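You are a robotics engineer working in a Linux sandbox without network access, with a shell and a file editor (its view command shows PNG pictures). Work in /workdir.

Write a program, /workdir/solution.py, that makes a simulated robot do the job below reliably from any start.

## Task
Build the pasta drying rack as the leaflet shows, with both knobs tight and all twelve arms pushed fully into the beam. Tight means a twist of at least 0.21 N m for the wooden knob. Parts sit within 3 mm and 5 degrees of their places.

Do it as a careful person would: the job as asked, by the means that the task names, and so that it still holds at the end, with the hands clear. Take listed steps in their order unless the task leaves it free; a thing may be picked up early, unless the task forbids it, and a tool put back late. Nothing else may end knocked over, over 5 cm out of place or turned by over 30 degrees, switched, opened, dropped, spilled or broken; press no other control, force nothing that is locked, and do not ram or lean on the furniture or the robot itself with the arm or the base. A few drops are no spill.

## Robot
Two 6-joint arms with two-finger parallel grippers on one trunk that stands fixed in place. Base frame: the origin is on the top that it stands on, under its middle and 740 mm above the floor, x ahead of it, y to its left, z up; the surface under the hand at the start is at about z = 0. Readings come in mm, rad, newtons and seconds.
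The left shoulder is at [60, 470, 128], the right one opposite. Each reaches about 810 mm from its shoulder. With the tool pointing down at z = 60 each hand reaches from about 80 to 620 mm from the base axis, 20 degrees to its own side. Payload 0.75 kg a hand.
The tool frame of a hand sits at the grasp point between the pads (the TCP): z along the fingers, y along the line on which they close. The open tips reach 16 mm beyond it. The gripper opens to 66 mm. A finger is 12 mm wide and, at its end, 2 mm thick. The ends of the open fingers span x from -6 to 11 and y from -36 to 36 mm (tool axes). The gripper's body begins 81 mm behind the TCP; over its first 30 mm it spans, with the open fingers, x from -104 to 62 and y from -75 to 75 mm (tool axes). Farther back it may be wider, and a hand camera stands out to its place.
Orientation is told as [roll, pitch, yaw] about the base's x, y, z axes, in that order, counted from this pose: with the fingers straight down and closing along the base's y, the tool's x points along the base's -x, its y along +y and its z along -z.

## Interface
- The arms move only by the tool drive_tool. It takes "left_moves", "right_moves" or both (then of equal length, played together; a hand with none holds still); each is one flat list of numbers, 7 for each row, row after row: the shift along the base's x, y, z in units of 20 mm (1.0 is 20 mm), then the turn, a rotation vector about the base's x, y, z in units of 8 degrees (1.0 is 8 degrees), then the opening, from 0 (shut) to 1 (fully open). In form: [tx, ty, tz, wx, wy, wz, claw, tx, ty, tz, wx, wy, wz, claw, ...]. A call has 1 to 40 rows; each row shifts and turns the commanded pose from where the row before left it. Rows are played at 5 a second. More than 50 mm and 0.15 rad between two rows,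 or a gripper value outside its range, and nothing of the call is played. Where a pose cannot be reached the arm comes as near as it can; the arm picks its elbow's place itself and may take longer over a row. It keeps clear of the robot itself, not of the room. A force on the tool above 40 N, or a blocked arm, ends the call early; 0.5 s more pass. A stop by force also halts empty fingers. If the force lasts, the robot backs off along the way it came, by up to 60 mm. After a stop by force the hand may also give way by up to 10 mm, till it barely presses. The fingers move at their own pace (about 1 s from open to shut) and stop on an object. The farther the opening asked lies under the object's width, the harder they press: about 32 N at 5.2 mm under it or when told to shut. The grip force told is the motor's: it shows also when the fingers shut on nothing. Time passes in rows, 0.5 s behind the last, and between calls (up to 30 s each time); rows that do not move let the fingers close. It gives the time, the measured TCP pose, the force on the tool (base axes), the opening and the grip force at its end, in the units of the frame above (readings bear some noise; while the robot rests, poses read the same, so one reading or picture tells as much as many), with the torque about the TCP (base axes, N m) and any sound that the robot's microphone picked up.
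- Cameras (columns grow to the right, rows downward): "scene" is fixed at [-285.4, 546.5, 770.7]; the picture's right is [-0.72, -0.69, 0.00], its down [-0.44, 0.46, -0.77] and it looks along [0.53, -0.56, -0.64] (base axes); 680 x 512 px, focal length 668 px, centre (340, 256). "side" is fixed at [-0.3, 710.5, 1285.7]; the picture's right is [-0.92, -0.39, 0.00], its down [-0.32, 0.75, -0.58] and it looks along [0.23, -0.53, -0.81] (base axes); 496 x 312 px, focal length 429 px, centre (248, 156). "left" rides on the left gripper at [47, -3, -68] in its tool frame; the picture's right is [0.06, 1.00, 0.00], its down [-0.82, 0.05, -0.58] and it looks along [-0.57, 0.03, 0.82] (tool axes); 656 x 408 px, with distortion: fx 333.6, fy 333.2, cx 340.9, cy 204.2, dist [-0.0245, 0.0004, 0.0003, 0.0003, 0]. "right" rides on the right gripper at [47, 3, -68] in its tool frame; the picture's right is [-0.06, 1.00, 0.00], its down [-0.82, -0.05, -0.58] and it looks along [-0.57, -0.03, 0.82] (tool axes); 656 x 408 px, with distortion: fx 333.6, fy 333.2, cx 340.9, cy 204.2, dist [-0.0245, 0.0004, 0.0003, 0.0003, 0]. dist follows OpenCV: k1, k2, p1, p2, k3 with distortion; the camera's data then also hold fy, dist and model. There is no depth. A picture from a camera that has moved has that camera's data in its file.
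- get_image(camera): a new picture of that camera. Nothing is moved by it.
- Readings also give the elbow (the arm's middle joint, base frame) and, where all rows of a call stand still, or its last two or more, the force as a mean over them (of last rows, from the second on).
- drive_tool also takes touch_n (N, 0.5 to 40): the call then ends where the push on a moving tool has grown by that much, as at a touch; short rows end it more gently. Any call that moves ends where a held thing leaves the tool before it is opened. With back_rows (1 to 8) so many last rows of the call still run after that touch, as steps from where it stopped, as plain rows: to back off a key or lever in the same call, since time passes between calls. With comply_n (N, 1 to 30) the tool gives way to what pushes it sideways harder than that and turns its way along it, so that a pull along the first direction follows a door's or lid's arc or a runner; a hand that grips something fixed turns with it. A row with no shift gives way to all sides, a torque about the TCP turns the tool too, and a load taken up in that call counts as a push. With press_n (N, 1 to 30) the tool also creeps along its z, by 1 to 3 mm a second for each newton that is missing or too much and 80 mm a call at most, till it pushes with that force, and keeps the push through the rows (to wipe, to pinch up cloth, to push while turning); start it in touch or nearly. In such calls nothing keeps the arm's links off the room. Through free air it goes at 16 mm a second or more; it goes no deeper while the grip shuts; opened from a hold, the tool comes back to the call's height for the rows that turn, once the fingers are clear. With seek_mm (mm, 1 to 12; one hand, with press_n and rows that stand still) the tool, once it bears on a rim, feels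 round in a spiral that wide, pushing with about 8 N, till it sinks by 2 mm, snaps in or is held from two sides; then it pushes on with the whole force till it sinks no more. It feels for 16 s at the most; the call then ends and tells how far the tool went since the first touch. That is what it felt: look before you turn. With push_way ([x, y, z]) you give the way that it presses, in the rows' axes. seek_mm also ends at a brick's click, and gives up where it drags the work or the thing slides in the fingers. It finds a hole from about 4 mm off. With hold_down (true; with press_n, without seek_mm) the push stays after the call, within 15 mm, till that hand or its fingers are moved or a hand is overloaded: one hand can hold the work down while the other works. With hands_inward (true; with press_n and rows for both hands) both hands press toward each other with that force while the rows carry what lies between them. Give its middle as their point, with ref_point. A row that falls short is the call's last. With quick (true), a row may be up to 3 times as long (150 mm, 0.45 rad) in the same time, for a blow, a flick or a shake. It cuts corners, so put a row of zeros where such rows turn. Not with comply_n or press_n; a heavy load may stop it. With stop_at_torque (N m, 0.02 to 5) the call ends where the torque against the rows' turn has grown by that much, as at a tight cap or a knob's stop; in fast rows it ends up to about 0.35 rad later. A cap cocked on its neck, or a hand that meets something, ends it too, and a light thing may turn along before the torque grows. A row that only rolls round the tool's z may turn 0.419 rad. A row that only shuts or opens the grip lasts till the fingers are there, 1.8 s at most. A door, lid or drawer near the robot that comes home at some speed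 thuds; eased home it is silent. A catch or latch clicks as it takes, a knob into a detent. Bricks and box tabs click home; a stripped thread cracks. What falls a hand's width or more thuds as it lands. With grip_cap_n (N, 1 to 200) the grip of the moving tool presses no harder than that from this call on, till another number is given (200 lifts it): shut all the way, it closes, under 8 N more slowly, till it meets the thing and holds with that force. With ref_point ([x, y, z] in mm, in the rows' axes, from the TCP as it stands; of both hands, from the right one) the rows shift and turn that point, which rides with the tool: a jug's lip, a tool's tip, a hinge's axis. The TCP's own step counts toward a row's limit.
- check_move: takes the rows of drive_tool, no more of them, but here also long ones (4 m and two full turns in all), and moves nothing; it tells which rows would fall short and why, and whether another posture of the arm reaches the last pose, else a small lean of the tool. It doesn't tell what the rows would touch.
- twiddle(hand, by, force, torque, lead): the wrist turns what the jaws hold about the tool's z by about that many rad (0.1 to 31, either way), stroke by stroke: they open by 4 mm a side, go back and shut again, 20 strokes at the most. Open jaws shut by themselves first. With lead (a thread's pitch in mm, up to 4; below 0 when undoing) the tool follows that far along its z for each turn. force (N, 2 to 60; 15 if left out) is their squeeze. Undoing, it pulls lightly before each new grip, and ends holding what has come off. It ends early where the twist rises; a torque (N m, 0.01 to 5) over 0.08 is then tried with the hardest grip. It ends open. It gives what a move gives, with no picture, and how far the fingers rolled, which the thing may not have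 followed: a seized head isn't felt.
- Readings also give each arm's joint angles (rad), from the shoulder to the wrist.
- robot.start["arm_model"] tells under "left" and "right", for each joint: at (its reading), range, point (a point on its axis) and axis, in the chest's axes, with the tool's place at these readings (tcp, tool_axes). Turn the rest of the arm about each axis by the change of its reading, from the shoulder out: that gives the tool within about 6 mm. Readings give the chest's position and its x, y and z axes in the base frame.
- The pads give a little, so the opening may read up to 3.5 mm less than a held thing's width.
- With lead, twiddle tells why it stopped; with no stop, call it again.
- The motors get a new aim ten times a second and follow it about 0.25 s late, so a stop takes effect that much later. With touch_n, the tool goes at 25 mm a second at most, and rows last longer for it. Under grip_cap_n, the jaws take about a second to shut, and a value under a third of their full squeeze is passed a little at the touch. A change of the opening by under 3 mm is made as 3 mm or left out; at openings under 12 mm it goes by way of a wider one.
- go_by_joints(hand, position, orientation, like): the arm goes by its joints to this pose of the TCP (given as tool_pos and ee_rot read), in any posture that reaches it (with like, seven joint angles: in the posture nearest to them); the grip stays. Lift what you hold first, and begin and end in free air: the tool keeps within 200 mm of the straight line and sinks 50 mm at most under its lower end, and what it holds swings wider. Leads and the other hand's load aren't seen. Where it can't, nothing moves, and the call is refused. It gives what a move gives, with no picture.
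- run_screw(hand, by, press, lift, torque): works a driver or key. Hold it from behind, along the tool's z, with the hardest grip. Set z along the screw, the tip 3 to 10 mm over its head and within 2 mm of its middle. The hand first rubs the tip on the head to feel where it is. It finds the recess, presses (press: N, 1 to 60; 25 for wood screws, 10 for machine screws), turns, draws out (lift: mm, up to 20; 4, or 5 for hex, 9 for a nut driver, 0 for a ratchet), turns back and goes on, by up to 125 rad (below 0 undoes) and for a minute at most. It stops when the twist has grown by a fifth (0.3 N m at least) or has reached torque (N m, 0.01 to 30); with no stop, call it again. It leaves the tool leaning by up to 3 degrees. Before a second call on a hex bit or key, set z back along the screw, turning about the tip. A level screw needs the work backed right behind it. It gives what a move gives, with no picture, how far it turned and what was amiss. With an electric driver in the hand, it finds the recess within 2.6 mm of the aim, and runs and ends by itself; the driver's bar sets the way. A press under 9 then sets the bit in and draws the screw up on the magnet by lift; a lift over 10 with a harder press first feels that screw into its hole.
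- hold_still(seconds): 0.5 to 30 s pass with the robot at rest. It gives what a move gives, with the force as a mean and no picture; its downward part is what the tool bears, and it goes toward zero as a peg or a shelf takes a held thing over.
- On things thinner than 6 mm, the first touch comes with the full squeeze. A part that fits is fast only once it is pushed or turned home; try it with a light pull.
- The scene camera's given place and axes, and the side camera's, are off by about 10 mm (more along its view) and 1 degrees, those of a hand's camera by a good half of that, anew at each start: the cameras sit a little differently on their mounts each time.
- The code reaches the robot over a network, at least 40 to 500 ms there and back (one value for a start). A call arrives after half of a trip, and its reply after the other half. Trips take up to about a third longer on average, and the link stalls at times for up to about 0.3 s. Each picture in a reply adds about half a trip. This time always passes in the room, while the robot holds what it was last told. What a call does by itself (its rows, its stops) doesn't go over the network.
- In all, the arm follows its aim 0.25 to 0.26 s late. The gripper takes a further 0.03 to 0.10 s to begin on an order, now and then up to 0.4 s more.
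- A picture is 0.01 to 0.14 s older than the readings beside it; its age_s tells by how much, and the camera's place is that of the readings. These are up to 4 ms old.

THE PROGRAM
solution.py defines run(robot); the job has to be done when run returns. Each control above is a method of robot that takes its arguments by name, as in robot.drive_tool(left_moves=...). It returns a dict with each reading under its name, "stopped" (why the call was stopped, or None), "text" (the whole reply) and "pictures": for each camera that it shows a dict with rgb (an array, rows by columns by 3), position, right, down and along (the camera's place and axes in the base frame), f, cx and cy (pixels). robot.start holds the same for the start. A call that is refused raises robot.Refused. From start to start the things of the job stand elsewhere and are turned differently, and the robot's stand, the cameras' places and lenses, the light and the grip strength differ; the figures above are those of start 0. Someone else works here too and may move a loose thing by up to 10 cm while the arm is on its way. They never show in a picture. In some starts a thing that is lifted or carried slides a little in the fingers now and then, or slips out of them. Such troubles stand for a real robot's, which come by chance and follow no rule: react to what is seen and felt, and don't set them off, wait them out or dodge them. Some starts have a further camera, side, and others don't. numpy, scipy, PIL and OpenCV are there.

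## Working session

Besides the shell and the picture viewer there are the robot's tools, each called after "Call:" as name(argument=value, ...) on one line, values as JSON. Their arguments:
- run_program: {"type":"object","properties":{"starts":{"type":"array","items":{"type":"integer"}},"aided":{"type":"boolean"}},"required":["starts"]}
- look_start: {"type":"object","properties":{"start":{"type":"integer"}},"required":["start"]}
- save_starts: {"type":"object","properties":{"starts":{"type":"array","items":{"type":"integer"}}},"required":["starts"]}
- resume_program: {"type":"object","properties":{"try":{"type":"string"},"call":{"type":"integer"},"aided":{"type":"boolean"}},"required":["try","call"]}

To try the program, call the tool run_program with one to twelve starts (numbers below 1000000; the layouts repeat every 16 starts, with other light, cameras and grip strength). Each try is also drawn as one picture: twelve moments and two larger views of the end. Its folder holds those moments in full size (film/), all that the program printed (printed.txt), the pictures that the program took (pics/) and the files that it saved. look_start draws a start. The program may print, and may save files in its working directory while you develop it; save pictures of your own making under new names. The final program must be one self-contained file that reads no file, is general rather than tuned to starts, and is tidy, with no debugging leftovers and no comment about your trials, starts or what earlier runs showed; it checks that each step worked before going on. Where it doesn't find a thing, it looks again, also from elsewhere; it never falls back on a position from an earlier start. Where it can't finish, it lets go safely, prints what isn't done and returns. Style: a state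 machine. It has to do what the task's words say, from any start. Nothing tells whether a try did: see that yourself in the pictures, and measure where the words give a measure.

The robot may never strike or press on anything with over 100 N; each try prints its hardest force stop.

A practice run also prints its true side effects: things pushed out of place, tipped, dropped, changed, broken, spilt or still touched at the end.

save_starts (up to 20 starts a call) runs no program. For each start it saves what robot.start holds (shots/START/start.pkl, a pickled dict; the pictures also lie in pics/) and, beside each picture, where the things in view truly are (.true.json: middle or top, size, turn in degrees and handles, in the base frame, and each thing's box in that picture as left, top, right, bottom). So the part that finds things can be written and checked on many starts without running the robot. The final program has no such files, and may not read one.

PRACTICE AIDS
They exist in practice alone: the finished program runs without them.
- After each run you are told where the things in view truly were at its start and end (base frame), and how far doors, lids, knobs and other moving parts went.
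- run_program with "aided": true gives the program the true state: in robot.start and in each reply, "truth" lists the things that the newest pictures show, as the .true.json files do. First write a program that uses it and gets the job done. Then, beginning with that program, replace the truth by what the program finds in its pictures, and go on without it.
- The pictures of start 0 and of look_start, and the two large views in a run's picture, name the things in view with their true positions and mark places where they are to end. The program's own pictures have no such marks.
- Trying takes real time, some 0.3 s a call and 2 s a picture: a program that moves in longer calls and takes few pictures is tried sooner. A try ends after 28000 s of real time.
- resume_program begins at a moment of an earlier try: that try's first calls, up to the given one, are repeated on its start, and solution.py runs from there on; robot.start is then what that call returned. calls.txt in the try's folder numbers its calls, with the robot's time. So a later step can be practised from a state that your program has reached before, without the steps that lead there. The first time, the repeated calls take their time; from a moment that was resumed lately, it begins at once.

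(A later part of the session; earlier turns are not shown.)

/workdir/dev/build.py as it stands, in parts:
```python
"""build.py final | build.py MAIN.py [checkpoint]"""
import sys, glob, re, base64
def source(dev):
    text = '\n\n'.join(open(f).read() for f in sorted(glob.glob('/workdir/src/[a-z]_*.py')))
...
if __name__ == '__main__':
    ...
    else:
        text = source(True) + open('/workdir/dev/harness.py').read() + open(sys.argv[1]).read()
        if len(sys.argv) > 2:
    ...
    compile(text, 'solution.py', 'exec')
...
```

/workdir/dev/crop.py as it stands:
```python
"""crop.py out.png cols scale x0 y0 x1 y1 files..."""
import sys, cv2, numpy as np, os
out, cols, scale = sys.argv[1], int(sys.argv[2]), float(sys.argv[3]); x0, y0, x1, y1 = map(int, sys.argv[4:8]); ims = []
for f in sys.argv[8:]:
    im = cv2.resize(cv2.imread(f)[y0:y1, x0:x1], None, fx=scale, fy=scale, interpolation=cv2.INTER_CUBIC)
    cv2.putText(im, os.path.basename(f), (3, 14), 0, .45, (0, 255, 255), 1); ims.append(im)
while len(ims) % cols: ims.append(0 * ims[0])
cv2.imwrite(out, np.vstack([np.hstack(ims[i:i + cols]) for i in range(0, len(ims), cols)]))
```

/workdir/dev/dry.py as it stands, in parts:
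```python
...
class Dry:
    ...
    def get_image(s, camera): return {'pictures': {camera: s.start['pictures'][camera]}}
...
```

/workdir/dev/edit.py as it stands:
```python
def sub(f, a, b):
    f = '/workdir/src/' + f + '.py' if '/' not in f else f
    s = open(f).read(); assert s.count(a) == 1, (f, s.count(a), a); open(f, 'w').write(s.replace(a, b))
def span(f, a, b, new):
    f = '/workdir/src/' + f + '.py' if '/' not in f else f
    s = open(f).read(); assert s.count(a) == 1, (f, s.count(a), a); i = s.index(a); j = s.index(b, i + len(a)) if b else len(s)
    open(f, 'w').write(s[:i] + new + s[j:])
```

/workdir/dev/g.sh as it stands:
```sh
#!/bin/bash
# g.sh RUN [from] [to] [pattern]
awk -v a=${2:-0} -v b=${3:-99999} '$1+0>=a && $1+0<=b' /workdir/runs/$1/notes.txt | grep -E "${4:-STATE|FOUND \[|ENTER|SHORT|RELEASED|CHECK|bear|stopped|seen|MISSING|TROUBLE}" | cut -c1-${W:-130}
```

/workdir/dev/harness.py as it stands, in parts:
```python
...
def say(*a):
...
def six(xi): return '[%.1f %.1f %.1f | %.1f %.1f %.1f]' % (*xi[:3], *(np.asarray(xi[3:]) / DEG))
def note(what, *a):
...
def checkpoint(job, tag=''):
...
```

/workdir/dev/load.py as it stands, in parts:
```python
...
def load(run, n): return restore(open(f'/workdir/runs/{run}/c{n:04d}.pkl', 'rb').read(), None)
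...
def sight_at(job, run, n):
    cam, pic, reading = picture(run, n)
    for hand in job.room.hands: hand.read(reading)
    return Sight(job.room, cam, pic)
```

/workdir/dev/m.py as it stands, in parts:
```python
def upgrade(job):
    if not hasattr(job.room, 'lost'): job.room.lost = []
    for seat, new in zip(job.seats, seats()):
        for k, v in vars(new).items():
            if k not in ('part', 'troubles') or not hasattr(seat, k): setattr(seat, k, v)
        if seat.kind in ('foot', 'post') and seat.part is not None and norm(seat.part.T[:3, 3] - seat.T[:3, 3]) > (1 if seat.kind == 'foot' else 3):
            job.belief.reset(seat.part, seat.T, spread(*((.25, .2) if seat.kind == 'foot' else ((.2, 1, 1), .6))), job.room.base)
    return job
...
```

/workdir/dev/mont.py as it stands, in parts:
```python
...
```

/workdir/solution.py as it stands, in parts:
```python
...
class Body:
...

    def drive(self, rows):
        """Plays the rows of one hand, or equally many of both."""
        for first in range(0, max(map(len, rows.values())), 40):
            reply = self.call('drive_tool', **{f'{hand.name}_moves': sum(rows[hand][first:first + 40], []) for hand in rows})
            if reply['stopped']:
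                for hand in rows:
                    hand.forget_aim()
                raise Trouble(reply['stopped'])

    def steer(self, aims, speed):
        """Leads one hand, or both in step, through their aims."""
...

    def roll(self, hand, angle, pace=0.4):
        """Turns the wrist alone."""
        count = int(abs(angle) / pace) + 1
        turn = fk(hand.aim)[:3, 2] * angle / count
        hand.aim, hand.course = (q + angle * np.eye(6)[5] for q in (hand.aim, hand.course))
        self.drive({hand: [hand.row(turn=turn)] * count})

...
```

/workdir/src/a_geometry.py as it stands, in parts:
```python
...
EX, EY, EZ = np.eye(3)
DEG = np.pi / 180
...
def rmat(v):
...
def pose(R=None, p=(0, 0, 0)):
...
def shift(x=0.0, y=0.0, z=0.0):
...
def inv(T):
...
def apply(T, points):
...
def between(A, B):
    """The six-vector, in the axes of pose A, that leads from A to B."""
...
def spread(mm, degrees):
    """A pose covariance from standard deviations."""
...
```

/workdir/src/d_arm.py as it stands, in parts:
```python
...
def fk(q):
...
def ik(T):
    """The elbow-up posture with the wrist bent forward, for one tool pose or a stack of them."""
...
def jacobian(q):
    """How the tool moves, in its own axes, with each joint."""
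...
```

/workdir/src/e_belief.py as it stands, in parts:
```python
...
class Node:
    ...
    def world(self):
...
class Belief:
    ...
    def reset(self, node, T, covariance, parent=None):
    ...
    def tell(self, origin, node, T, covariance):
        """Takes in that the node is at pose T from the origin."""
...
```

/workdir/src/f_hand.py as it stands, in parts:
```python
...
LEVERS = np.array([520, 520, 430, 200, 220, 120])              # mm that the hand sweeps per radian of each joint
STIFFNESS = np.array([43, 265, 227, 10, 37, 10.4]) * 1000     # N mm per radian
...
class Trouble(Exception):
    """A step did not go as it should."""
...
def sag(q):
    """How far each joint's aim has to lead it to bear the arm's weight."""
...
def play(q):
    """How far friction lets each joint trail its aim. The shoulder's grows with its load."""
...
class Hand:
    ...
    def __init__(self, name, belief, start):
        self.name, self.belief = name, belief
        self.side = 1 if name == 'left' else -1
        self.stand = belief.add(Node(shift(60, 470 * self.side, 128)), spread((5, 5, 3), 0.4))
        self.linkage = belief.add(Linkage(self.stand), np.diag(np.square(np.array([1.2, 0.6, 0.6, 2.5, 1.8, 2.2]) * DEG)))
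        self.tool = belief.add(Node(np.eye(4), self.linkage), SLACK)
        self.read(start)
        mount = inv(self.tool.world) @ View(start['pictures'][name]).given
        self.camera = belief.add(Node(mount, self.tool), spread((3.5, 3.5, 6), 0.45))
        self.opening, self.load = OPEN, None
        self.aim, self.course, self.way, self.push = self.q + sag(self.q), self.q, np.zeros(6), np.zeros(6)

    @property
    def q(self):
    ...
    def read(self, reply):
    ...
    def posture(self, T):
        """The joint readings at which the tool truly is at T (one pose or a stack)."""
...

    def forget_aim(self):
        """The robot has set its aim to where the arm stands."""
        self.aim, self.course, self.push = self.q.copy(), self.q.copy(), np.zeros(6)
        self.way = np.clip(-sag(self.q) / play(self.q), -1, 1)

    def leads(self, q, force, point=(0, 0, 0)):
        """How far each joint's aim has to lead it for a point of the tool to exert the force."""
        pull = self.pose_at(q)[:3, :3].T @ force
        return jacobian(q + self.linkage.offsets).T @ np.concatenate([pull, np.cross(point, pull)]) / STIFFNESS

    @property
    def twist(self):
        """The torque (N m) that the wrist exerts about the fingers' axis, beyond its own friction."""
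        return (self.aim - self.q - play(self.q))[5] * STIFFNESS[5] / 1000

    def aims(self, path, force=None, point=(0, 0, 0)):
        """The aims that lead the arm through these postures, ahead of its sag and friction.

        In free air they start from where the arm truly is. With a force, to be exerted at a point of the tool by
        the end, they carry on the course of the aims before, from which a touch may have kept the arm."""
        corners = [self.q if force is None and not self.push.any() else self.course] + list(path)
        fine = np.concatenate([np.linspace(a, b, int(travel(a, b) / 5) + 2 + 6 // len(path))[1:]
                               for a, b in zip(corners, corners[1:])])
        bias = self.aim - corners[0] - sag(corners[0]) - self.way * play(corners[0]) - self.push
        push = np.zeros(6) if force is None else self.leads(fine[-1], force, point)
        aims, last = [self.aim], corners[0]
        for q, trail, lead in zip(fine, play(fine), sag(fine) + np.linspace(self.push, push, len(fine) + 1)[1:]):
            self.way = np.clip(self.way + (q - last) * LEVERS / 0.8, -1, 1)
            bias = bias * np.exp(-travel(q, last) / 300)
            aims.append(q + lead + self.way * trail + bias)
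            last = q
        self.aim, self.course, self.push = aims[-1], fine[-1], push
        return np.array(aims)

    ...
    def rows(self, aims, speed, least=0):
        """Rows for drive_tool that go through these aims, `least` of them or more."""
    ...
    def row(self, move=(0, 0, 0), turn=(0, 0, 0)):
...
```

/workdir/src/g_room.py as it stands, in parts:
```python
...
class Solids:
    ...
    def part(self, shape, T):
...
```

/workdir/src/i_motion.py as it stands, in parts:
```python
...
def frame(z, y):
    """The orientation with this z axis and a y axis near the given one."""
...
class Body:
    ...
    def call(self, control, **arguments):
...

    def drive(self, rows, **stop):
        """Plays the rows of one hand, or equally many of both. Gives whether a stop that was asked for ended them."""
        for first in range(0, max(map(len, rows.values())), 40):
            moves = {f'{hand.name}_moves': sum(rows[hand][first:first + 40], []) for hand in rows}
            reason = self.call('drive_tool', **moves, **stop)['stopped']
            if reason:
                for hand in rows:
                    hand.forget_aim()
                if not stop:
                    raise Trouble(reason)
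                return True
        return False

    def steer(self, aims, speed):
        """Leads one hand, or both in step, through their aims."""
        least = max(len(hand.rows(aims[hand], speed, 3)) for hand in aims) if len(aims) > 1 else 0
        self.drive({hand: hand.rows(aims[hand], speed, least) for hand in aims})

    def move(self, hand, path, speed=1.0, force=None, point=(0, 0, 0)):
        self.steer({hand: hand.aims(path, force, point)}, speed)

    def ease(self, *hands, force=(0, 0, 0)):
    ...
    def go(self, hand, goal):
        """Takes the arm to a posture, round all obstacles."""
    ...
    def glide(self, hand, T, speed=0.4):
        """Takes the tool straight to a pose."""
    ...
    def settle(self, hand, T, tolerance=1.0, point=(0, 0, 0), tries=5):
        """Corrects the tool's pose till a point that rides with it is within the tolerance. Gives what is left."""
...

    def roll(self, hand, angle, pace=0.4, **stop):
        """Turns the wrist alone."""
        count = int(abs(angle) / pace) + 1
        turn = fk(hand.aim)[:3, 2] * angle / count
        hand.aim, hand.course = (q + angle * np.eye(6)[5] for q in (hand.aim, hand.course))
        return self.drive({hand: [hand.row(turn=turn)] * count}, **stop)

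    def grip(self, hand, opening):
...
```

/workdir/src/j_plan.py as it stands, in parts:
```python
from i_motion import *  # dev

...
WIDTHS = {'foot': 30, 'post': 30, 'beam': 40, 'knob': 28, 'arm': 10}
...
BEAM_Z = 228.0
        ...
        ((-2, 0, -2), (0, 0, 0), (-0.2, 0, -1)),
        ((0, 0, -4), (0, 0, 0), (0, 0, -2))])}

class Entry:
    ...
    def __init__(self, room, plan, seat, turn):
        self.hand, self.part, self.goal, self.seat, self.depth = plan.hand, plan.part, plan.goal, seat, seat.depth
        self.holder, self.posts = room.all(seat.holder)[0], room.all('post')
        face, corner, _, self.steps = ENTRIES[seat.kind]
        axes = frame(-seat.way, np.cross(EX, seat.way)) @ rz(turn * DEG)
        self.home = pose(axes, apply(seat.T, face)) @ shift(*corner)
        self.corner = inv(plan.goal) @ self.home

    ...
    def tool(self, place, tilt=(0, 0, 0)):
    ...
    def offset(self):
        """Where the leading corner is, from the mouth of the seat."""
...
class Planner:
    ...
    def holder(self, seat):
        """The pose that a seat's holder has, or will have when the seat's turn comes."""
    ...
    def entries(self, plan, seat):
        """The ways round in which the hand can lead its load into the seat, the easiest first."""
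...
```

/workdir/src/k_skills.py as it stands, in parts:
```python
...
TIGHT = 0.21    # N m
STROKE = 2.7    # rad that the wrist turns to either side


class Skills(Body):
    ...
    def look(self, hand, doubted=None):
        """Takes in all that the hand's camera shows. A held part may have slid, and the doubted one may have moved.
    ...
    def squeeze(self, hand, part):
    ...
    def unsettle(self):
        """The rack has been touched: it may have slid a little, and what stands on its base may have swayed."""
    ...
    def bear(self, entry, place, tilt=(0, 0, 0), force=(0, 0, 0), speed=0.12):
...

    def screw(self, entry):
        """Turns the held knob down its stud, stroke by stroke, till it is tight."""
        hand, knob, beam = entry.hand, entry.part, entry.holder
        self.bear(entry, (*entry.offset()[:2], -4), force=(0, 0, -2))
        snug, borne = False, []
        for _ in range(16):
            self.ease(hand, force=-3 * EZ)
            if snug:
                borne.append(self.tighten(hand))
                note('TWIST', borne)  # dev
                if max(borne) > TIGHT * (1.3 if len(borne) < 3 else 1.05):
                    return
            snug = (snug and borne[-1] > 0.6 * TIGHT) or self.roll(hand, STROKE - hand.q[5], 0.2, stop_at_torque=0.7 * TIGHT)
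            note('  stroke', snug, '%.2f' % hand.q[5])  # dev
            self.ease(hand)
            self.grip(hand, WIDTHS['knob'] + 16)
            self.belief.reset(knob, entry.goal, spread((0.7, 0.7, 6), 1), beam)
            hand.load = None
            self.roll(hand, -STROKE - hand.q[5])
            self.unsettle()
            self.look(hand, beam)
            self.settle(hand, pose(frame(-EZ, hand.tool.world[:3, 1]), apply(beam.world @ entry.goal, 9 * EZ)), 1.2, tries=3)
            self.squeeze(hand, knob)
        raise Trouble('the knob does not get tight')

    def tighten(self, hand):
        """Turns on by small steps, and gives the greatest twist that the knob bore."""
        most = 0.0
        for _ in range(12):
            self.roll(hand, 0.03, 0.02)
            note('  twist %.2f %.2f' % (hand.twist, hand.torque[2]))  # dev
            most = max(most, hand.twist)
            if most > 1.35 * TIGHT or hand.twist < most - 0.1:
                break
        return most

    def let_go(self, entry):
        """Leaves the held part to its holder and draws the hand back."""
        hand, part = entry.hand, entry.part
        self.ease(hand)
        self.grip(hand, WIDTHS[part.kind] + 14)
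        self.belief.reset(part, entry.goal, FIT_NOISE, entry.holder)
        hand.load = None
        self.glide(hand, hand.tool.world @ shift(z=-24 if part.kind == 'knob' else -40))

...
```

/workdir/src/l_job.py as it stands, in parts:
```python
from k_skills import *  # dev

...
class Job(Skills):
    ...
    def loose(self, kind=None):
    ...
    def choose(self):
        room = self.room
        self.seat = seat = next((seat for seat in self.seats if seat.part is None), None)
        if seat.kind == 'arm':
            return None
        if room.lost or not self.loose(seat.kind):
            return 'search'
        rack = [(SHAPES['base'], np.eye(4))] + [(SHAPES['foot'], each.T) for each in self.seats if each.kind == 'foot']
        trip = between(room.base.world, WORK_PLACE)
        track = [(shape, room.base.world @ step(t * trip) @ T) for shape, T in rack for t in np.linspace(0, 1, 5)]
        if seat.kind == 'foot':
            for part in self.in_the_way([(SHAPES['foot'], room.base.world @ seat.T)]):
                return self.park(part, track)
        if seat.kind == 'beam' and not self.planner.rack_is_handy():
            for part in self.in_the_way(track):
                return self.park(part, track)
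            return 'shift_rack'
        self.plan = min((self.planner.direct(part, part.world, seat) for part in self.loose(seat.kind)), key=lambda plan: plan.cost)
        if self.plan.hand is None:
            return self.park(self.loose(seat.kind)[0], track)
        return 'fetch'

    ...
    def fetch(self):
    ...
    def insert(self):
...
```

View /workdir/tmp/a.png

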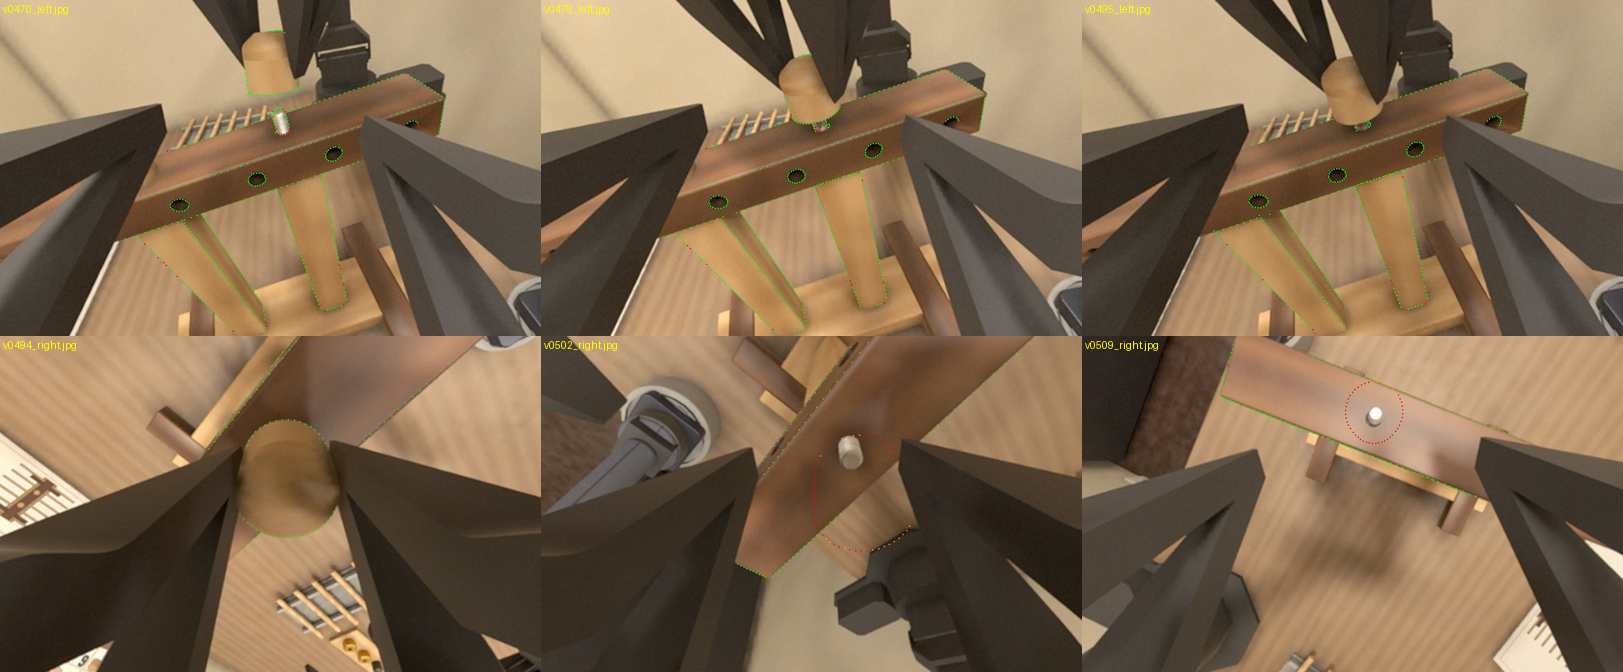

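```bash
cd /workdir; cat > dev/t19.py <<'EOF'
from load import *
run = '023_start14'
job = load(run, 365); hand = job.room.hands[1]
log = pickle.load(open(f'/workdir/runs/{run}/log.pkl', 'rb'))
C = fk(hand.aim); rows = []
for n, c, kw, e in log:
    if c != 'drive_tool' or 'right_moves' not in kw: continue
    for r in np.reshape(kw['right_moves'], (-1, 7)):
        C = pose(rmat(r[3:6] * 8 * DEG) @ C[:3, :3], C[:3, 3] + 20 * r[:3])
    hand.read(e)
    if e['stopped']: C = fk(hand.q)
    lead = ik(C) - hand.q
    R = fk(hand.q)[:3, :3]
    tau = -jacobian(hand.q).T @ np.r_[R.T @ hand.force, 1000 * R.T @ hand.torque]
    rows.append((n, lead, sag(hand.q), tau))
n = np.array([r[0] for r in rows]); L, S, T = (np.array([r[i] for r in rows]) for i in (1, 2, 3))
for j in range(6):
    m = n < 437
    A = np.c_[T[m, j], np.ones(m.sum())]; k = np.linalg.lstsq(A, (L - S)[m, j], rcond=None)[0]
    res = ((L - S)[:, j] - T[:, j] * k[0]) / DEG
    print(j, 'K %.0f' % (1e-3 / k[0]), ' '.join('%d-%d: %.2f±%.2f' % (a, b, res[(n >= a) & (n < b)].mean(), res[(n >= a) & (n < b)].std()) for a, b in ((365, 437), (437, 439), (439, 452), (463, 507), (510, 560))))
EOF
cd dev; python3 t19.py
```

```text
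0 K 619 365-437: 0.09±0.13 437-439: -0.03±0.02 439-452: -0.05±0.07 463-507: -0.29±0.26 510-560: -0.46±0.68
1 K 613 365-437: -0.18±0.41 437-439: 0.56±0.40 439-452: 0.59±0.48 463-507: -0.55±0.94 510-560: -0.02±1.10
2 K 2336 365-437: 0.12±0.32 437-439: 0.27±0.21 439-452: 0.32±0.23 463-507: 2.57±1.12 510-560: 1.77±1.11
3 K 180 365-437: 0.02±0.11 437-439: -0.03±0.02 439-452: -0.13±0.09 463-507: 0.12±0.46 510-560: 0.19±0.96
4 K 1751 365-437: 0.10±0.18 437-439: 0.00±0.02 439-452: 0.00±0.21 463-507: -2.47±1.24 510-560: -1.81±1.16
5 K 28 365-437: -0.02±0.25 437-439: 0.37±0.04 439-452: 1.10±0.39 463-507: 1.15±0.27 510-560: 0.89±0.58
```

```bash
cd /workdir; cat >> dev/t19.py <<'EOF'
for r in rows:
    if 420 <= r[0] <= 452 or 496 <= r[0] <= 500: print(r[0], (r[1] - r[2]) / DEG, r[3] / STIFFNESS / DEG)
print(S[50] / DEG)
EOF
cd dev; python3 t19.py | tail -n +7
```

```text
420 [ 0.   -0.    0.01 -0.02  0.01 -0.  ] [-0.31 -0.08  0.11 -0.87  0.71  0.16]
421 [-0.01 -0.    0.01  0.06  0.01  0.  ] [-0.34 -0.17 -0.15 -1.06 -0.37  0.12]
422 [ 0.08 -0.    0.23  0.17  0.13 -0.6 ] [-0.25 -0.   -0.06 -0.12 -0.44 -0.17]
424 [ 0.36 -0.93  0.88  0.11  0.02 -0.02] [-0.15  0.09  0.71 -0.49  4.42  0.29]
425 [ 0.26 -0.91  0.67  0.11  0.05 -0.09] [0.43 0.08 0.7  0.21 4.17 0.4 ]
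426 [0.   0.29 0.22 0.   0.   0.08] [ 0.61  0.56  0.72  1.15  1.63 -0.18]
427 [-0.03 -0.11  0.72  0.01 -0.17  0.59] [-0.1   0.23  0.37  0.12  1.27  0.71]
428 [-0.01 -0.01  0.   -0.    0.05  0.07] [0.11 0.26 0.34 0.01 0.78 0.06]
429 [ 0.    0.    0.01 -0.01  0.07  0.07] [-0.64 -0.21 -0.37 -1.65 -1.49  0.29]
430 [ 0.02 -0.    0.41  0.05  0.07 -0.52] [ 0.58 -0.39 -0.9   0.91 -3.84  0.06]
432 [ 0.09 -1.    0.56  0.01 -0.06 -0.21] [-0.01  0.23  1.1  -0.5   5.79  0.35]
433 [ 0.16 -0.99  0.23  0.13 -0.07  0.26] [-0.19 -0.14  0.34 -0.59  2.68  0.23]
434 [ 0.19 -0.81  0.79  0.22  0.07 -0.09] [-0.1   0.1   0.85  0.27  5.22 -0.07]
435 [ 0.12 -0.78  0.57  0.16  0.06 -0.12] [ 0.25 -0.15  0.37 -0.83  3.2   0.48]
436 [-0.01  0.36  0.12 -0.    0.1   0.03] [ 0.08  0.02 -0.15  0.54 -1.12 -0.12]
437 [ 0.    1.01  0.47 -0.   -0.01  0.  ] [ 0.13  0.11 -0.17  0.29 -1.54 -0.88]
438 [-0.01 -0.01  0.04 -0.   -0.02  0.19] [ 0.46 -0.39 -0.26  0.85  0.12 -0.61]
439 [-0.02 -0.01  0.06 -0.   -0.09  0.07] [ 0.63 -0.17 -0.33  1.41 -1.28  0.05]
440 [-0.01  0.08  0.27 -0.17  0.01  1.05] [-0.04 -0.43 -0.28  0.05  0.5  -0.38]
442 [ 0.09  0.31  0.29 -0.26  0.09  1.19] [ 0.4   0.24  1.1   0.19  5.61 -0.05]
443 [-0.14  1.08 -0.22 -0.08  0.31  1.31] [-0.61 -0.53 -0.69 -1.48 -1.7   0.23]
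444 [-0.26  1.18  0.77 -0.06  0.1   1.27] [-0.54  0.2   0.21 -0.48  0.68 -0.12]
445 [-0.15  1.19  0.49 -0.32  0.11  1.24] [-0.32  0.48  0.78 -0.16  2.46 -0.03]
446 [-0.    0.32  0.37 -0.02 -0.15  0.95] [ 0.48 -0.37 -0.1   1.56  0.89 -0.47]
447 [ 0.02  0.33  0.38 -0.13 -0.14  1.18] [-0.2  -0.23  0.06  0.58  1.08  0.17]
448 [ 0.01  0.33  0.37 -0.12 -0.05  1.98] [-0.19 -0.04  0.45  0.71  2.69  0.44]
449 [-0.01 -0.01  0.29 -0.01 -0.11  0.8 ] [ 1.06 -0.51 -0.08  2.11  1.67  0.09]
450 [-0.02  0.01  0.66 -0.05 -0.29  0.96] [ 0.08 -0.45 -0.34  0.69  0.14 -0.38]
451 [-0.05  1.4   0.13 -0.09  0.39  0.85] [-0.39 -0.36 -0.92 -0.16 -4.91 -0.36]
452 [-0.06  0.98  0.92 -0.28 -0.21  0.98] [-0.04 -0.44 -0.92  0.49 -4.6  -0.53]
496 [-0.18 -0.72  3.28  0.26 -3.25  1.03] [ 0.31 -0.28 -0.95 -0.13 -3.64  0.15]
497 [-0.09 -0.71  3.25  0.15 -3.03  0.63] [ 0.33 -0.28 -0.88  0.91 -3.29 -0.26]
498 [ 0.24 -0.8   2.22 -1.17 -1.23  1.62] [-0.32  0.24  1.06 -1.06  4.46  0.16]
499 [ 0.03 -0.01  1.54 -0.72 -1.08  0.9 ] [-0.27 -0.22 -0.52  0.2  -1.67 -0.55]
500 [ 0.14 -0.02  1.69 -1.   -1.11  1.19] [ 0.07 -0.16 -0.15  0.65 -0.13 -0.3 ]
[ 0.   -1.01 -0.47  0.    0.    0.  ]
```

```bash
cd /workdir; python3 - <<'EOF'
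import pickle, numpy as np
log = pickle.load(open('runs/023_start14/log.pkl','rb'))
for n,c,kw,e in log:
    if 435<=n<=444 and c=='drive_tool':
        r=np.reshape(kw['right_moves'],(-1,7))
        print(n, len(r), (r[:,:3].sum(0)*20).round(1), (r[:,3:6].sum(0)*8).round(2), e['right_tool_pos'], e['right_ee_rot'], e['right_joint angles'], [l for l in e['text'].split('\n') if not l.startswith(('left_','right_','clock','chest'))])
EOF
```

```text
435 1 [0. 0. 0.] [0. 0. 0.] [285.3, -72.5, 275.5] [0.01, -0.03, -2.548] [1.054, 0.435, 0.0, 0.798, 0.003, 1.941, -2.683] ["right joints allow a turn about the tool's z of: [5.585, -0.349]"]
436 1 [ 3.2  2.5 -6.8] [-0.65  0.19 -0.3 ] [285.4, -72.4, 275.5] [0.01, -0.03, -2.546] [1.054, 0.433, 0.0, 0.799, 0.003, 1.939, -2.683] ["right joints allow a turn about the tool's z of: [5.585, -0.349]"]
437 27 [0. 0. 0.] [  -3.05   -3.39 -308.38] [286.6, -73.1, 275.3] [0.016, -0.026, -2.728] [1.051, 0.435, 0.0, 0.799, 0.002, 1.939, -2.505] ["right joints allow a turn about the tool's z of: [5.585, -0.524]", 'stopped in row 3 (right hand): the torque grew by the amount asked; the commanded pose is now the measured one']
438 1 [-1.  -1.7 10.3] [ 1.28 -0.73  0.  ] [286.5, -73.1, 275.3] [0.016, -0.026, -2.724] [1.051, 0.435, 0.0, 0.798, 0.002, 1.939, -2.508] ["right joints allow a turn about the tool's z of: [5.585, -0.524]"]
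439 1 [0. 0. 0.] [0. 0. 0.] [286.4, -73.1, 275.4] [0.016, -0.026, -2.726] [1.051, 0.435, 0.0, 0.798, 0.002, 1.941, -2.506] ["right joints allow a turn about the tool's z of: [5.585, -0.524]"]
440 1 [0. 0. 0.] [ 0.05  0.03 11.13] [286.3, -72.6, 277.2] [0.005, -0.024, -2.513] [1.051, 0.433, 0.0, 0.794, 0.005, 1.939, -2.717] ["right joints allow a turn about the tool's z of: [5.76, -0.349]"]
442 1 [-1.7  0.6 -4.5] [-0.72  0.21  0.1 ] [284.8, -72.3, 274.4] [0.009, -0.03, -2.51] [1.054, 0.431, 0.0, 0.805, 0.003, 1.936, -2.717] ["right joints allow a turn about the tool's z of: [5.76, -0.349]"]
443 1 [ 3.1  1.7 -0.6] [ 0.07 -0.06 -0.38] [285.8, -71.9, 277.5] [0.009, -0.019, -2.512] [1.054, 0.431, 0.0, 0.794, 0.0, 1.937, -2.717] ["right joints allow a turn about the tool's z of: [5.76, -0.349]"]
444 1 [-0.4 -2.2 -5.5] [-0.96  0.9  -0.24] [285.0, -72.9, 277.6] [0.007, -0.028, -2.515] [1.052, 0.431, 0.0, 0.794, 0.005, 1.944, -2.714] ["right joints allow a turn about the tool's z of: [5.76, -0.349]"]
```

```bash
cd /workdir; cat > /tmp/p.py <<'EOF'
import sys; sys.path.insert(0, '/workdir/dev')
from edit import *
span('i_motion', '    def drive(self, rows, **stop):', '    def steer(', '''    def drive(self, rows):
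        """Plays the rows of one hand, or equally many of both."""
        for first in range(0, max(map(len, rows.values())), 40):
            reply = self.call('drive_tool', **{f'{hand.name}_moves': sum(rows[hand][first:first + 40], []) for hand in rows})
            if reply['stopped']:
                for hand in rows:
                    hand.forget_aim()
                raise Trouble(reply['stopped'])

''')
sub('i_motion', 'pace=0.4, **stop)', 'pace=0.4)')
sub('i_motion', 'return self.drive({hand: [hand.row(turn=turn)] * count}, **stop)', 'self.drive({hand: [hand.row(turn=turn)] * count})')
sub('i_motion', '''        self.steer({hand: hand.aims(path, force, point)}, speed)
''', '''        before = hand.q
        self.steer({hand: hand.aims(path, force, point)}, speed)
        if force is None:
            note('  residual', hand.name, (hand.aim - hand.q - sag(hand.q) - hand.way * play(hand.q)) / DEG, hand.way, hand.q)  # dev
            hand.learn_aim(before)
''')
span('f_hand', '    def forget_aim(self):', '    def leads(', '''    def forget_aim(self):
        """The robot has set its aim to about where the arm stands."""
        self.aim, self.course = self.q + sag(self.q), self.q.copy()
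        self.way, self.push, self.samples = np.zeros(6), np.zeros(6), np.full(6, 0.3)

    def learn_aim(self, before):
        """Where the joints come to rest after a move through free air tells what the robot's aim truly is."""
        telling = (np.abs(self.q - before) * LEVERS > 4) & (np.abs(self.way) == 1)
        self.samples = np.minimum(self.samples + telling, 25)
        self.aim = self.aim - telling * (self.aim - self.q - sag(self.q) - self.way * play(self.q)) / self.samples

''')
sub('f_hand', '''        self.aim, self.course, self.way, self.push = self.q + sag(self.q), self.q, np.zeros(6), np.zeros(6)
''', '''        self.forget_aim()
        self.samples += 8
''')
span('f_hand', '''        """The torque (N m) that''', '    def aims(', '''        """The torque (N m) exerted about the fingers' axis: the mean of what the wrist's lag and its motor tell."""
        lag = (self.aim - self.q - play(self.q))[5]
        return (lag * STIFFNESS[5] / 1000 - self.torque @ self.tool.world[:3, 2]) / 2

''')
span('k_skills', '    def screw(self', '    def let_go(', '''    def screw(self, entry):
        """Turns the held knob down its stud, stroke by stroke, till it is tight."""
        hand, knob, beam = entry.hand, entry.part, entry.holder
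        self.bear(entry, (*entry.offset()[:2], -4), force=(0, 0, -2))
        free, borne = FREE_RUN, []
        for _ in range(14):
            self.ease(hand, force=-3 * EZ)
            quick = min(free, STROKE - hand.q[5])
            if quick > 0:
                self.roll(hand, quick)
                free -= quick
            borne.append(self.tighten(hand))
            note('TWIST', np.array(borne))  # dev
            if max(borne) > TIGHT * (1.3 if np.sum(np.array(borne) > 0.8 * TIGHT) < 3 else 1.03):
                return
            self.ease(hand, force=-EZ)
            self.grip(hand, WIDTHS['knob'] + 16)
            self.belief.reset(knob, entry.goal @ shift(z=free / 5), spread((0.7, 0.7, 3), 1), beam)
            hand.load = None
            self.roll(hand, -STROKE - hand.q[5])
            self.unsettle()
            self.look(hand, beam)
            self.settle(hand, pose(frame(-EZ, hand.tool.world[:3, 1]), apply(beam.world @ entry.goal, 9 * EZ)), 1.2, tries=3)
            self.squeeze(hand, knob)
        raise Trouble('the knob does not get tight')

    def tighten(self, hand):
        """Ends a stroke in small steps, till the knob is well tight or the fingers slip. Gives the greatest twist."""
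        most, twist, tries = 0.0, 0.0, 14
        while hand.q[5] < STROKE - 0.1 and most < 1.35 * TIGHT and twist > most - 0.12 and tries:
            snug = twist > 0.55 * TIGHT
            self.roll(hand, 0.035 if snug else 0.22, 0.02 if snug else 0.12)
            twist, tries = hand.twist, tries - snug
            most = max(most, twist)
            note('  twist %.2f %.2f' % (hand.twist, hand.torque[2]))  # dev
        return most

''')
sub('k_skills', '''STROKE = 2.7    # rad that the wrist turns to either side
''', '''STROKE = 2.7    # rad that the wrist turns to either side
FREE_RUN = 37   # rad that a knob surely turns before it meets the beam
''')
sub('/workdir/dev/m.py', '''    for seat, new in''', '''    for hand in job.room.hands:
        if not hasattr(hand, 'samples'): hand.samples = np.full(6, 25.)
    for seat, new in''')
EOF
python3 /tmp/p.py; python3 dev/build.py dev/m.py runs/018_start14/c0365.pkl
```

```text
2143 lines
```

Call:
resume_program(try="018_start14", call=365)

```text
start 14: the program ran to its end; ended at 940 s after 233 calls; force stops 0; side effects: none; picture: runs/024_start14/film.png
truly, at the start (base frame, mm): rack base middle [316.0, -107.0, 15.0], turned 100.0 degrees; cross foot middle [282.0, 63.0, 15.0], turned -5.0 degrees; rack post middle [367.0, -6.0, 15.0], turned -91.0 degrees; cross foot middle [331.0, -337.0, 15.0], turned -3.0 degrees; rack post middle [379.0, -258.0, 15.0], turned -90.0 degrees; rack beam middle [301.0, 151.0, 13.0], turned 90.0 degrees; drying arm middle [262.0, 286.0, 19.0], turned -92.0 degrees; drying arm middle [302.0, 284.0, 19.0], turned -92.0 degrees; drying arm middle [342.0, 283.0, 19.0], turned -92.0 degrees; drying arm middle [382.0, 281.0, 19.0], turned -92.0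 degrees; drying arm middle [422.0, 279.0, 19.0], turned -92.0 degrees; drying arm middle [462.0, 278.0, 19.0], turned -92.0 degrees; drying arm middle [253.0, -504.0, 19.0], turned -100.0 degrees; drying arm middle [292.0, -511.0, 19.0], turned -100.0 degrees; drying arm middle [332.0, -518.0, 19.0], turned -100.0 degrees; drying arm middle [371.0, -524.0, 19.0], turned -100.0 degrees
truly, at the end (base frame, mm): rack base middle [238.0, -75.0, 15.0], turned 96.0 degrees; cross foot middle [134.0, -87.0, 15.0], turned -84.0 degrees; rack post middle [193.0, -80.0, 139.0], turned -84.0 degrees; cross foot middle [342.0, -63.0, 15.0], turned -84.0 degrees; rack post middle [284.0, -70.0, 139.0], turned 6.0 degrees; rack beam middle [239.0, -76.0, 243.0], turned -84.0 degrees; drying arm middle [302.0, 284.0, 19.0], turned -92.0 degrees; drying arm middle [342.0, 283.0, 19.0], turned -92.0 degrees; drying arm middle [382.0, 281.0, 19.0], turned -92.0 degrees; drying arm middle [422.0, 279.0, 19.0], turned -92.0 degrees; drying arm middle [462.0, 278.0, 19.0], turned -92.0 degrees; drying arm middle [253.0, -504.0, 19.0], turned -100.0 degrees; drying arm middle [292.0, -511.0, 19.0], turned -100.0 degrees; drying arm middle [332.0, -518.0, 19.0], turned -100.0 degrees; drying arm middle [371.0, -524.0, 19.0], turned -100.0 degrees; drying arm middle [411.0, -531.0, 19.0], turned -100.0 degrees
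calls 598 real 435 s, cpu 11 s
```

```bash
cd /workdir; dev/g.sh 024_start14 0 9999 "STATE|ENTER|CHECK|TROUBLE|MISSING|Error|stopped|heard"; grep twist runs/024_start14/notes.txt | awk '{printf "%s/%s ", $3, $4}'
```

```text
365 STATE fasten knob
469 STATE check knob
472 CHECK knob [True, True] [0.1 -1.0 -0.6 | -0.4 0.7 0.2]
472 STATE choose knob
472 STATE fetch knob
480 STATE insert knob
496 ENTER knob [-0.4 -0.1 -7.0 | 0.2 -0.6 -0.1]
496 STATE fasten knob
595 STATE check knob
598 CHECK knob [True, True] [-0.5 -0.0 -0.6 | -0.5 0.2 0.0]
598 STATE choose knob
0.03/0.08 0.01/0.04 0.01/0.04 0.00/0.01 -0.00/0.02 0.02/0.05 0.02/0.08 0.01/0.05 0.01/0.03 0.03/0.06 0.02/0.04 -0.01/-0.01 0.01/0.04 -0.01/0.04 -0.05/-0.01 0.03/0.08 0.03/0.05 0.01/0.01 -0.05/-0.04 0.12/0.14 0.15/0.20 0.16/0.18 0.20/0.21 0.24/0.26 0.28/0.30 0.29/0.29 0.13/0.16 0.09/0.11 -0.02/0.00 0.19/0.23 0.17/0.19 0.19/0.22 0.17/0.19 0.15/0.19 0.20/0.25 0.17/0.19 0.14/0.19 0.06/0.10 0.23/0.21 0.24/0.26 0.28/0.30 0.27/0.28 0.30/0.28 
```

```bash
cd /workdir; cat > /tmp/p.py <<'EOF'
import sys; sys.path.insert(0, '/workdir/dev')
from edit import *
sub('j_plan', '''        ((0, 0, -4), (0, 0, 0), (0, 0, -2))])}''', '''        ((0, 0, -4), (0, 0, 0), (0, 0, -2))]),
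    'arm': ((-75, 0, 0), (5, 0, 0), (90,), [
        ((-3, 0, 9), (0, 15, 0), (0, 0, 0)),
        ((-3, 0, -3), (0, 15, 0), (0, 0, -1)),
        ((-1, 1.5, -4), (0, 15, 0), (0, 0, -1)),
        ((1, -1.5, -4), (0, 15, 0), (0.2, 0, -1)),
        ((2, 0, -4), (0, 15, 0), (0.2, 0, -1)),
        ((2, 0, -5), (0, 0, 0), (0.2, 0, -1)),
        ((0, 0, -8), (0, 0, 0), (0, 0, -2))])}''')
sub('j_plan', "frame(-seat.way, np.cross(EX, seat.way))", "frame(-seat.way, EY if seat.way[2] else -EZ)")
sub('l_job', '''        if seat.kind == 'arm':
            return None
''', '')
EOF
python3 /tmp/p.py; cat > dev/e16.py <<'EOF'
def main(robot, job):
    self = job
    say(self.choose(), len(self.loose('arm')), self.plan.hand.name, self.plan.cost, self.plan.part.place)
    self.fetch(); checkpoint(self)
    self.entry = entry = self.planner.entries(self.plan, self.seat)[0]; hand = entry.hand
    def see():
        self.unsettle(); r = self.look(hand, entry.holder)
        say('  seen', six(entry.offset()), r[entry.part], 'beam', six(between(shift(z=BEAM_Z), entry.holder.T)), 'held', six(between(inv(self.plan.grasp), entry.part.T)))
    self.go(hand, hand.posture(entry.hover)); see()
    place, tilt, _ = entry.steps[0]
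    self.glide(hand, entry.tool(place, tilt), 0.3); see()
    self.settle(hand, entry.tool(place, tilt), 1.5, entry.point, tries=2); checkpoint(self)
    for each in entry.steps[1:]:
        self.bear(entry, *each); self.robot.get_image(camera=hand.name)
    see(); checkpoint(self)
EOF
python3 dev/build.py dev/e16.py runs/024_start14/c0598.pkl; cd dev; python3 dry.py 14 024_start14; grep -vE "follow|residual" ../tmp/dry/notes.txt | cut -c1-160 | head -50
```

```text
2152 lines
calls 635 real 1 s, cpu 1 s
598 fetch 11 left 0.6721621527258913 [420.49 284.04  18.94]
599 drive_tool {'right_moves': 29} t6.4 p[318.6, -444.9, 309.7] F[-4.3, -10.6, -6.4] M[0.25, -0.15, -0.06] gap66.0 
600 drive_tool {'left_moves': 20} t11.0 p[424.7, 257.7, 79.6] F[0.3, -0.7, 0.6] M[0.03, -0.03, 0.0] gap66.0 
601 picture left
602 drive_tool {'left_moves': 5} t12.6 p[422.0, 280.9, 58.6] F[0.3, -0.7, 0.6] M[0.03, -0.03, 0.0] gap28.0 
602   settle left [-0.4 -0.2 -7.0 | 0.7 1.0 -0.0]
603 drive_tool {'left_moves': 4} t14.0 p[422.4, 279.7, 43.2] F[0.3, -0.7, 0.6] M[0.03, -0.03, 0.0] gap28.0 
603   settle left [-0.8 1.0 8.4 | -0.7 -0.9 -0.1]
604 drive_tool {'left_moves': 4} t15.4 p[421.0, 281.6, 59.8] F[0.3, -0.7, 0.6] M[0.03, -0.03, 0.0] gap28.0 
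604   settle left [0.6 -0.9 -8.2 | 0.7 1.0 0.0]
605 drive_tool {'left_moves': 4} t16.8 p[422.5, 279.6, 43.4] F[0.3, -0.7, 0.6] M[0.03, -0.03, 0.0] gap28.0 
605   settle left [-0.9 1.1 8.2 | -0.7 -0.9 -0.1]
606 drive_tool {'left_moves': 4} t18.2 p[421.0, 281.6, 59.8] F[0.3, -0.7, 0.6] M[0.03, -0.03, 0.0] gap28.0 
606   settle left [0.6 -0.9 -8.2 | 0.8 0.9 0.0]
607 drive_tool {'left_moves': 4} t19.6 p[422.4, 279.5, 43.4] F[0.3, -0.7, 0.6] M[0.03, -0.03, 0.0] gap28.0 
607   settle left [-0.8 1.2 8.2 | -0.8 -0.9 -0.1]
608 picture left
609 drive_tool {'left_moves': 5} t21.2 p[422.8, 297.4, 36.1] F[0.3, -0.7, 0.6] M[0.03, -0.03, 0.0] gap28.0 
609   settle left [-0.7 0.5 -9.0 | 0.6 1.1 -0.1]
610 drive_tool {'left_moves': 4} t22.6 p[423.5, 296.6, 18.5] F[0.3, -0.7, 0.6] M[0.03, -0.03, 0.0] gap28.0 
610   settle left [-1.3 1.3 8.6 | -0.5 -0.8 0.1]
611 drive_tool {'left_moves': 4} t24.0 p[421.2, 299.0, 35.5] F[0.3, -0.7, 0.6] M[0.03, -0.03, 0.0] gap28.0 
611   settle left [1.0 -1.1 -8.4 | 0.5 0.8 -0.1]
612 drive_tool {'left_moves': 4} t25.4 p[423.4, 296.7, 18.7] F[0.3, -0.7, 0.6] M[0.03, -0.03, 0.0] gap28.0 
612   settle left [-1.2 1.2 8.4 | -0.6 -0.7 0.0]
613 drive_tool {'left_moves': 4} t26.8 p[421.3, 298.9, 35.4] F[0.3, -0.7, 0.6] M[0.03, -0.03, 0.0] gap28.0 
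613   settle left [0.9 -1.0 -8.3 | 0.6 0.8 -0.0]
614 drive_tool {'left_moves': 4} t28.2 p[423.3, 296.8, 18.8] F[0.3, -0.7, 0.6] M[0.03, -0.03, 0.0] gap28.0 
614   settle left [-1.1 1.1 8.3 | -0.6 -0.8 0.0]
615 drive_tool {'left_moves': 1} t29.0 p[423.3, 296.8, 18.8] F[0.3, -0.7, 0.6] M[0.03, -0.03, 0.0] gap9.0 
616 drive_tool {'left_moves': 6} t30.8 p[423.0, 296.3, 89.0] F[0.3, -0.7, 0.6] M[0.03, -0.03, 0.0] gap9.0 
617 drive_tool {'left_moves': 25} t36.4 p[110.4, 21.3, 226.8] F[0.3, -0.7, 0.6] M[0.03, -0.03, 0.0] gap9.0 
618 picture left
618   seen [-5.1 2.3 32.1 | -0.1 17.5 -0.4] True beam [-0.6 0.1 0.7 | -0.6 -0.0 -1.3] held [1.0 -0.0 8.5 | 0.0 0.6 0.0]
619 drive_tool {'left_moves': 5} t38.0 p[117.4, -4.2, 223.0] F[0.3, -0.7, 0.6] M[0.03, -0.03, 0.0] gap9.0 
620 picture left
620   seen [1.7 -2.0 5.5 | -0.2 14.7 0.0] True beam [-0.6 0.1 0.7 | -0.6 -0.0 -1.3] held [1.0 -0.0 8.5 | 0.0 0.6 0.0]
620   settle left [-2.4 3.3 4.6 | -0.3 -0.1 -0.2]
621 drive_tool {'left_moves': 4} t39.4 p[112.1, 3.9, 232.4] F[0.3, -0.7, 0.6] M[0.03, -0.03, 0.0] gap9.0 
621   settle left [3.4 -4.9 -5.8 | 0.6 0.1 0.2]
622 drive_tool {'left_moves': 4} t40.8 p[118.3, -5.7, 222.5] F[0.3, -0.7, 0.6] M[0.03, -0.03, 0.0] gap9.0 
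622   settle left [-3.4 4.8 5.3 | -0.4 -0.1 -0.3]
623 drive_tool {'left_moves': 5} t42.4 p[118.9, -18.1, 223.4] F[0.3, -0.7, 0.6] M[0.03, -0.03, 0.0] gap9.0 
623   bear [-3  0 -3] (0, 15, 0) (0, 0, -1) [1.1 -2.2 -8.4 | -0.2 14.9 -0.0]
624 picture left
625 drive_tool {'left_moves': 1} t43.2 p[115.7, -19.1, 220.1] F[0.3, -0.7, 0.6] M[0.03, -0.03, 0.0] gap9.0 
625   bear [-1.   1.5 -4. ] (0, 15, 0) (0, 0, -1) [4.4 1.2 -9.1 | -0.2 15.0 -0.0]
626 picture left
627 drive_tool {'left_moves': 4} t44.6 p[120.8, -16.8, 214.1] F[0.3, -0.7, 0.6] M[0.03, -0.03, 0.0] gap9.0 
627   bear [ 1.  -1.5 -4. ] (0, 15, 0) (0.2, 0, -1) [10.9 -4.2 -7.3 | -0.3 14.5 -0.0]
```

Call:
resume_program(try="024_start14", call=598)

```text
start 14: the program ran to its end; ended at 980 s after 26 calls; force stops 0; side effects: pr arm l4 is still touched; picture: runs/025_start14/film.png
truly, at the start (base frame, mm): rack base middle [316.0, -107.0, 15.0], turned 100.0 degrees; cross foot middle [282.0, 63.0, 15.0], turned -5.0 degrees; rack post middle [367.0, -6.0, 15.0], turned -91.0 degrees; cross foot middle [331.0, -337.0, 15.0], turned -3.0 degrees; rack post middle [379.0, -258.0, 15.0], turned -90.0 degrees; rack beam middle [301.0, 151.0, 13.0], turned 90.0 degrees; drying arm middle [262.0, 286.0, 19.0], turned -92.0 degrees; drying arm middle [302.0, 284.0, 19.0], turned -92.0 degrees; drying arm middle [342.0, 283.0, 19.0], turned -92.0 degrees; drying arm middle [382.0, 281.0, 19.0], turned -92.0 degrees; drying arm middle [422.0, 279.0, 19.0], turned -92.0 degrees; drying arm middle [462.0, 278.0, 19.0], turned -92.0 degrees; drying arm middle [253.0, -504.0, 19.0], turned -100.0 degrees; drying arm middle [292.0, -511.0, 19.0], turned -100.0 degrees; drying arm middle [332.0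, -518.0, 19.0], turned -100.0 degrees; drying arm middle [371.0, -524.0, 19.0], turned -100.0 degrees
truly, at the end (base frame, mm): rack base middle [238.0, -75.0, 15.0], turned 96.0 degrees; cross foot middle [134.0, -87.0, 15.0], turned -84.0 degrees; rack post middle [193.0, -80.0, 139.0], turned -84.0 degrees; cross foot middle [342.0, -63.0, 15.0], turned -84.0 degrees; rack post middle [284.0, -70.0, 139.0], turned 6.0 degrees; rack beam middle [239.0, -76.0, 243.0], turned -84.0 degrees; drying arm middle [262.0, 286.0, 19.0], turned -92.0 degrees; drying arm middle [302.0, 284.0, 19.0], turned -92.0 degrees; drying arm middle [342.0, 283.0, 19.0], turned -92.0 degrees; drying arm middle [382.0, 281.0, 19.0], turned -92.0 degrees; drying arm middle [116.0, -2.0, 239.0], turned 95.0 degrees; drying arm middle [462.0, 278.0, 19.0], turned -92.0 degrees; drying arm middle [253.0, -504.0, 19.0], turned -100.0 degrees; drying arm middle [292.0, -511.0, 19.0], turned -100.0 degrees; drying arm middle [332.0, -518.0, 19.0], turned -100.0 degrees; drying arm middle [371.0, -524.0, 19.0], turned -100.0 degrees
calls 624 real 55 s, cpu 3 s
```

```bash
cd /workdir; W=190 dev/g.sh 025_start14 0 9999 "seen|bear|TROUBLE|Error|stopped|heard|follow.*(arm|beam)"; ls runs/025_start14/{v,c0}* runs/025_start14/pics/*.png | tail -22 | xargs -n1 basename | tr '\n' ' '
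```

```text
601   follow left arm 26 n73 s0.97 ok  [-0.2 -0.5 0.0 | -0.0 0.0 0.0] chi 3
601   follow left arm 28 n68 s0.95 ok  [-0.1 -0.2 0.0 | 0.0 0.1 0.1] chi 1
601   follow left arm 24 n60 s1.00 ok  [-0.0 -0.1 0.1 | 0.0 0.0 -0.1] chi 1
601   follow left arm 27 n50 s1.00 ok  [0.0 -0.1 -0.2 | -0.0 -0.0 -0.0] chi 1
601   follow left arm 25 n70 s0.94 ok  [0.0 0.0 0.0 | -0.0 -0.0 -0.0] chi 1
603   follow left arm 24 n55 s1.00 ok  [-0.0 -0.2 0.1 | 0.0 -0.0 0.0] chi 1
603   follow left arm 26 n48 s1.00 ok  [-0.0 -0.0 0.2 | -0.0 0.0 -0.0] chi 1
603   follow left arm 28 n42 s0.99 ok  [-0.0 0.1 0.1 | -0.0 0.0 0.0] chi 1
603   follow left arm 25 n69 s0.98 ok  [-0.1 0.0 0.0 | -0.0 0.0 -0.0] chi 2
609   follow left arm 25 n43 s1.00 ok  [-0.1 -0.2 0.9 | -0.0 0.1 0.4] chi 3
609   seen [-0.3 0.4 31.9 | -0.4 14.6 0.2] True beam [-0.7 0.3 0.8 | -0.6 -0.0 -1.3] held [-1.2 -0.2 2.3 | 0.0 0.3 0.4]
611   follow left arm 25 n43 s1.00 ok  [-0.2 -0.0 0.2 | -0.0 0.1 0.0] chi 2
611   seen [-2.8 0.1 9.0 | -0.0 14.6 -0.1] True beam [-0.6 0.4 0.8 | -0.6 -0.0 -1.3] held [-1.4 -0.2 2.5 | 0.0 0.4 0.4]
612   bear [-3  0 -3] (0, 15, 0) (0, 0, -1) [-3.4 0.5 -3.8 | 0.2 15.1 -0.1]
614   bear [-1.   1.5 -4. ] (0, 15, 0) (0, 0, -1) [-2.8 0.3 -5.4 | 0.1 15.3 -0.2]
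616   bear [ 1.  -1.5 -4. ] (0, 15, 0) (0.2, 0, -1) [1.4 0.9 -4.6 | 0.5 15.2 -0.0]
618   bear [ 2  0 -4] (0, 15, 0) (0.2, 0, -1) [3.6 -1.3 -3.8 | -0.2 14.7 -0.1]
620   bear [ 2  0 -5] (0, 0, 0) (0.2, 0, -1) [2.7 0.7 -5.1 | 0.1 0.0 -0.1]
622   bear [ 0  0 -8] (0, 0, 0) (0, 0, -2) [2.5 0.6 -8.5 | 0.1 -0.3 -0.1]
624   follow left beam 11 n53 s0.80 ok  [-2.0 0.2 -0.4 | 0.7 0.1 1.2] chi 3
624   seen [2.4 -1.6 -6.4 | 1.4 0.3 -0.2] None beam [-2.5 0.7 0.7 | -0.1 0.0 -0.2] held [-1.4 -0.2 2.5 | 0.0 0.4 0.4]
c0607.pkl c0611.pkl c0624.pkl 659_right.png 662_left.png 664_left.png 670_left.png 672_left.png 674_left.png 676_left.png 678_left.png 680_left.png 682_left.png 684_left.png 685_left.png v0601_left.jpg v0603_left.jpg v0609_left.jpg v0611_left.jpg v0624_left.jpg 
```

```bash
cd /workdir; r=runs/025_start14; python3 dev/mont.py tmp/a.png 2 0.75 $r/v0{603,609,611,624}_left.jpg; python3 dev/crop.py tmp/b.png 4 2 240 60 440 260 $r/pics/{672,674,676,678,680,682,684}_left.png
```

```text
(no output)
```

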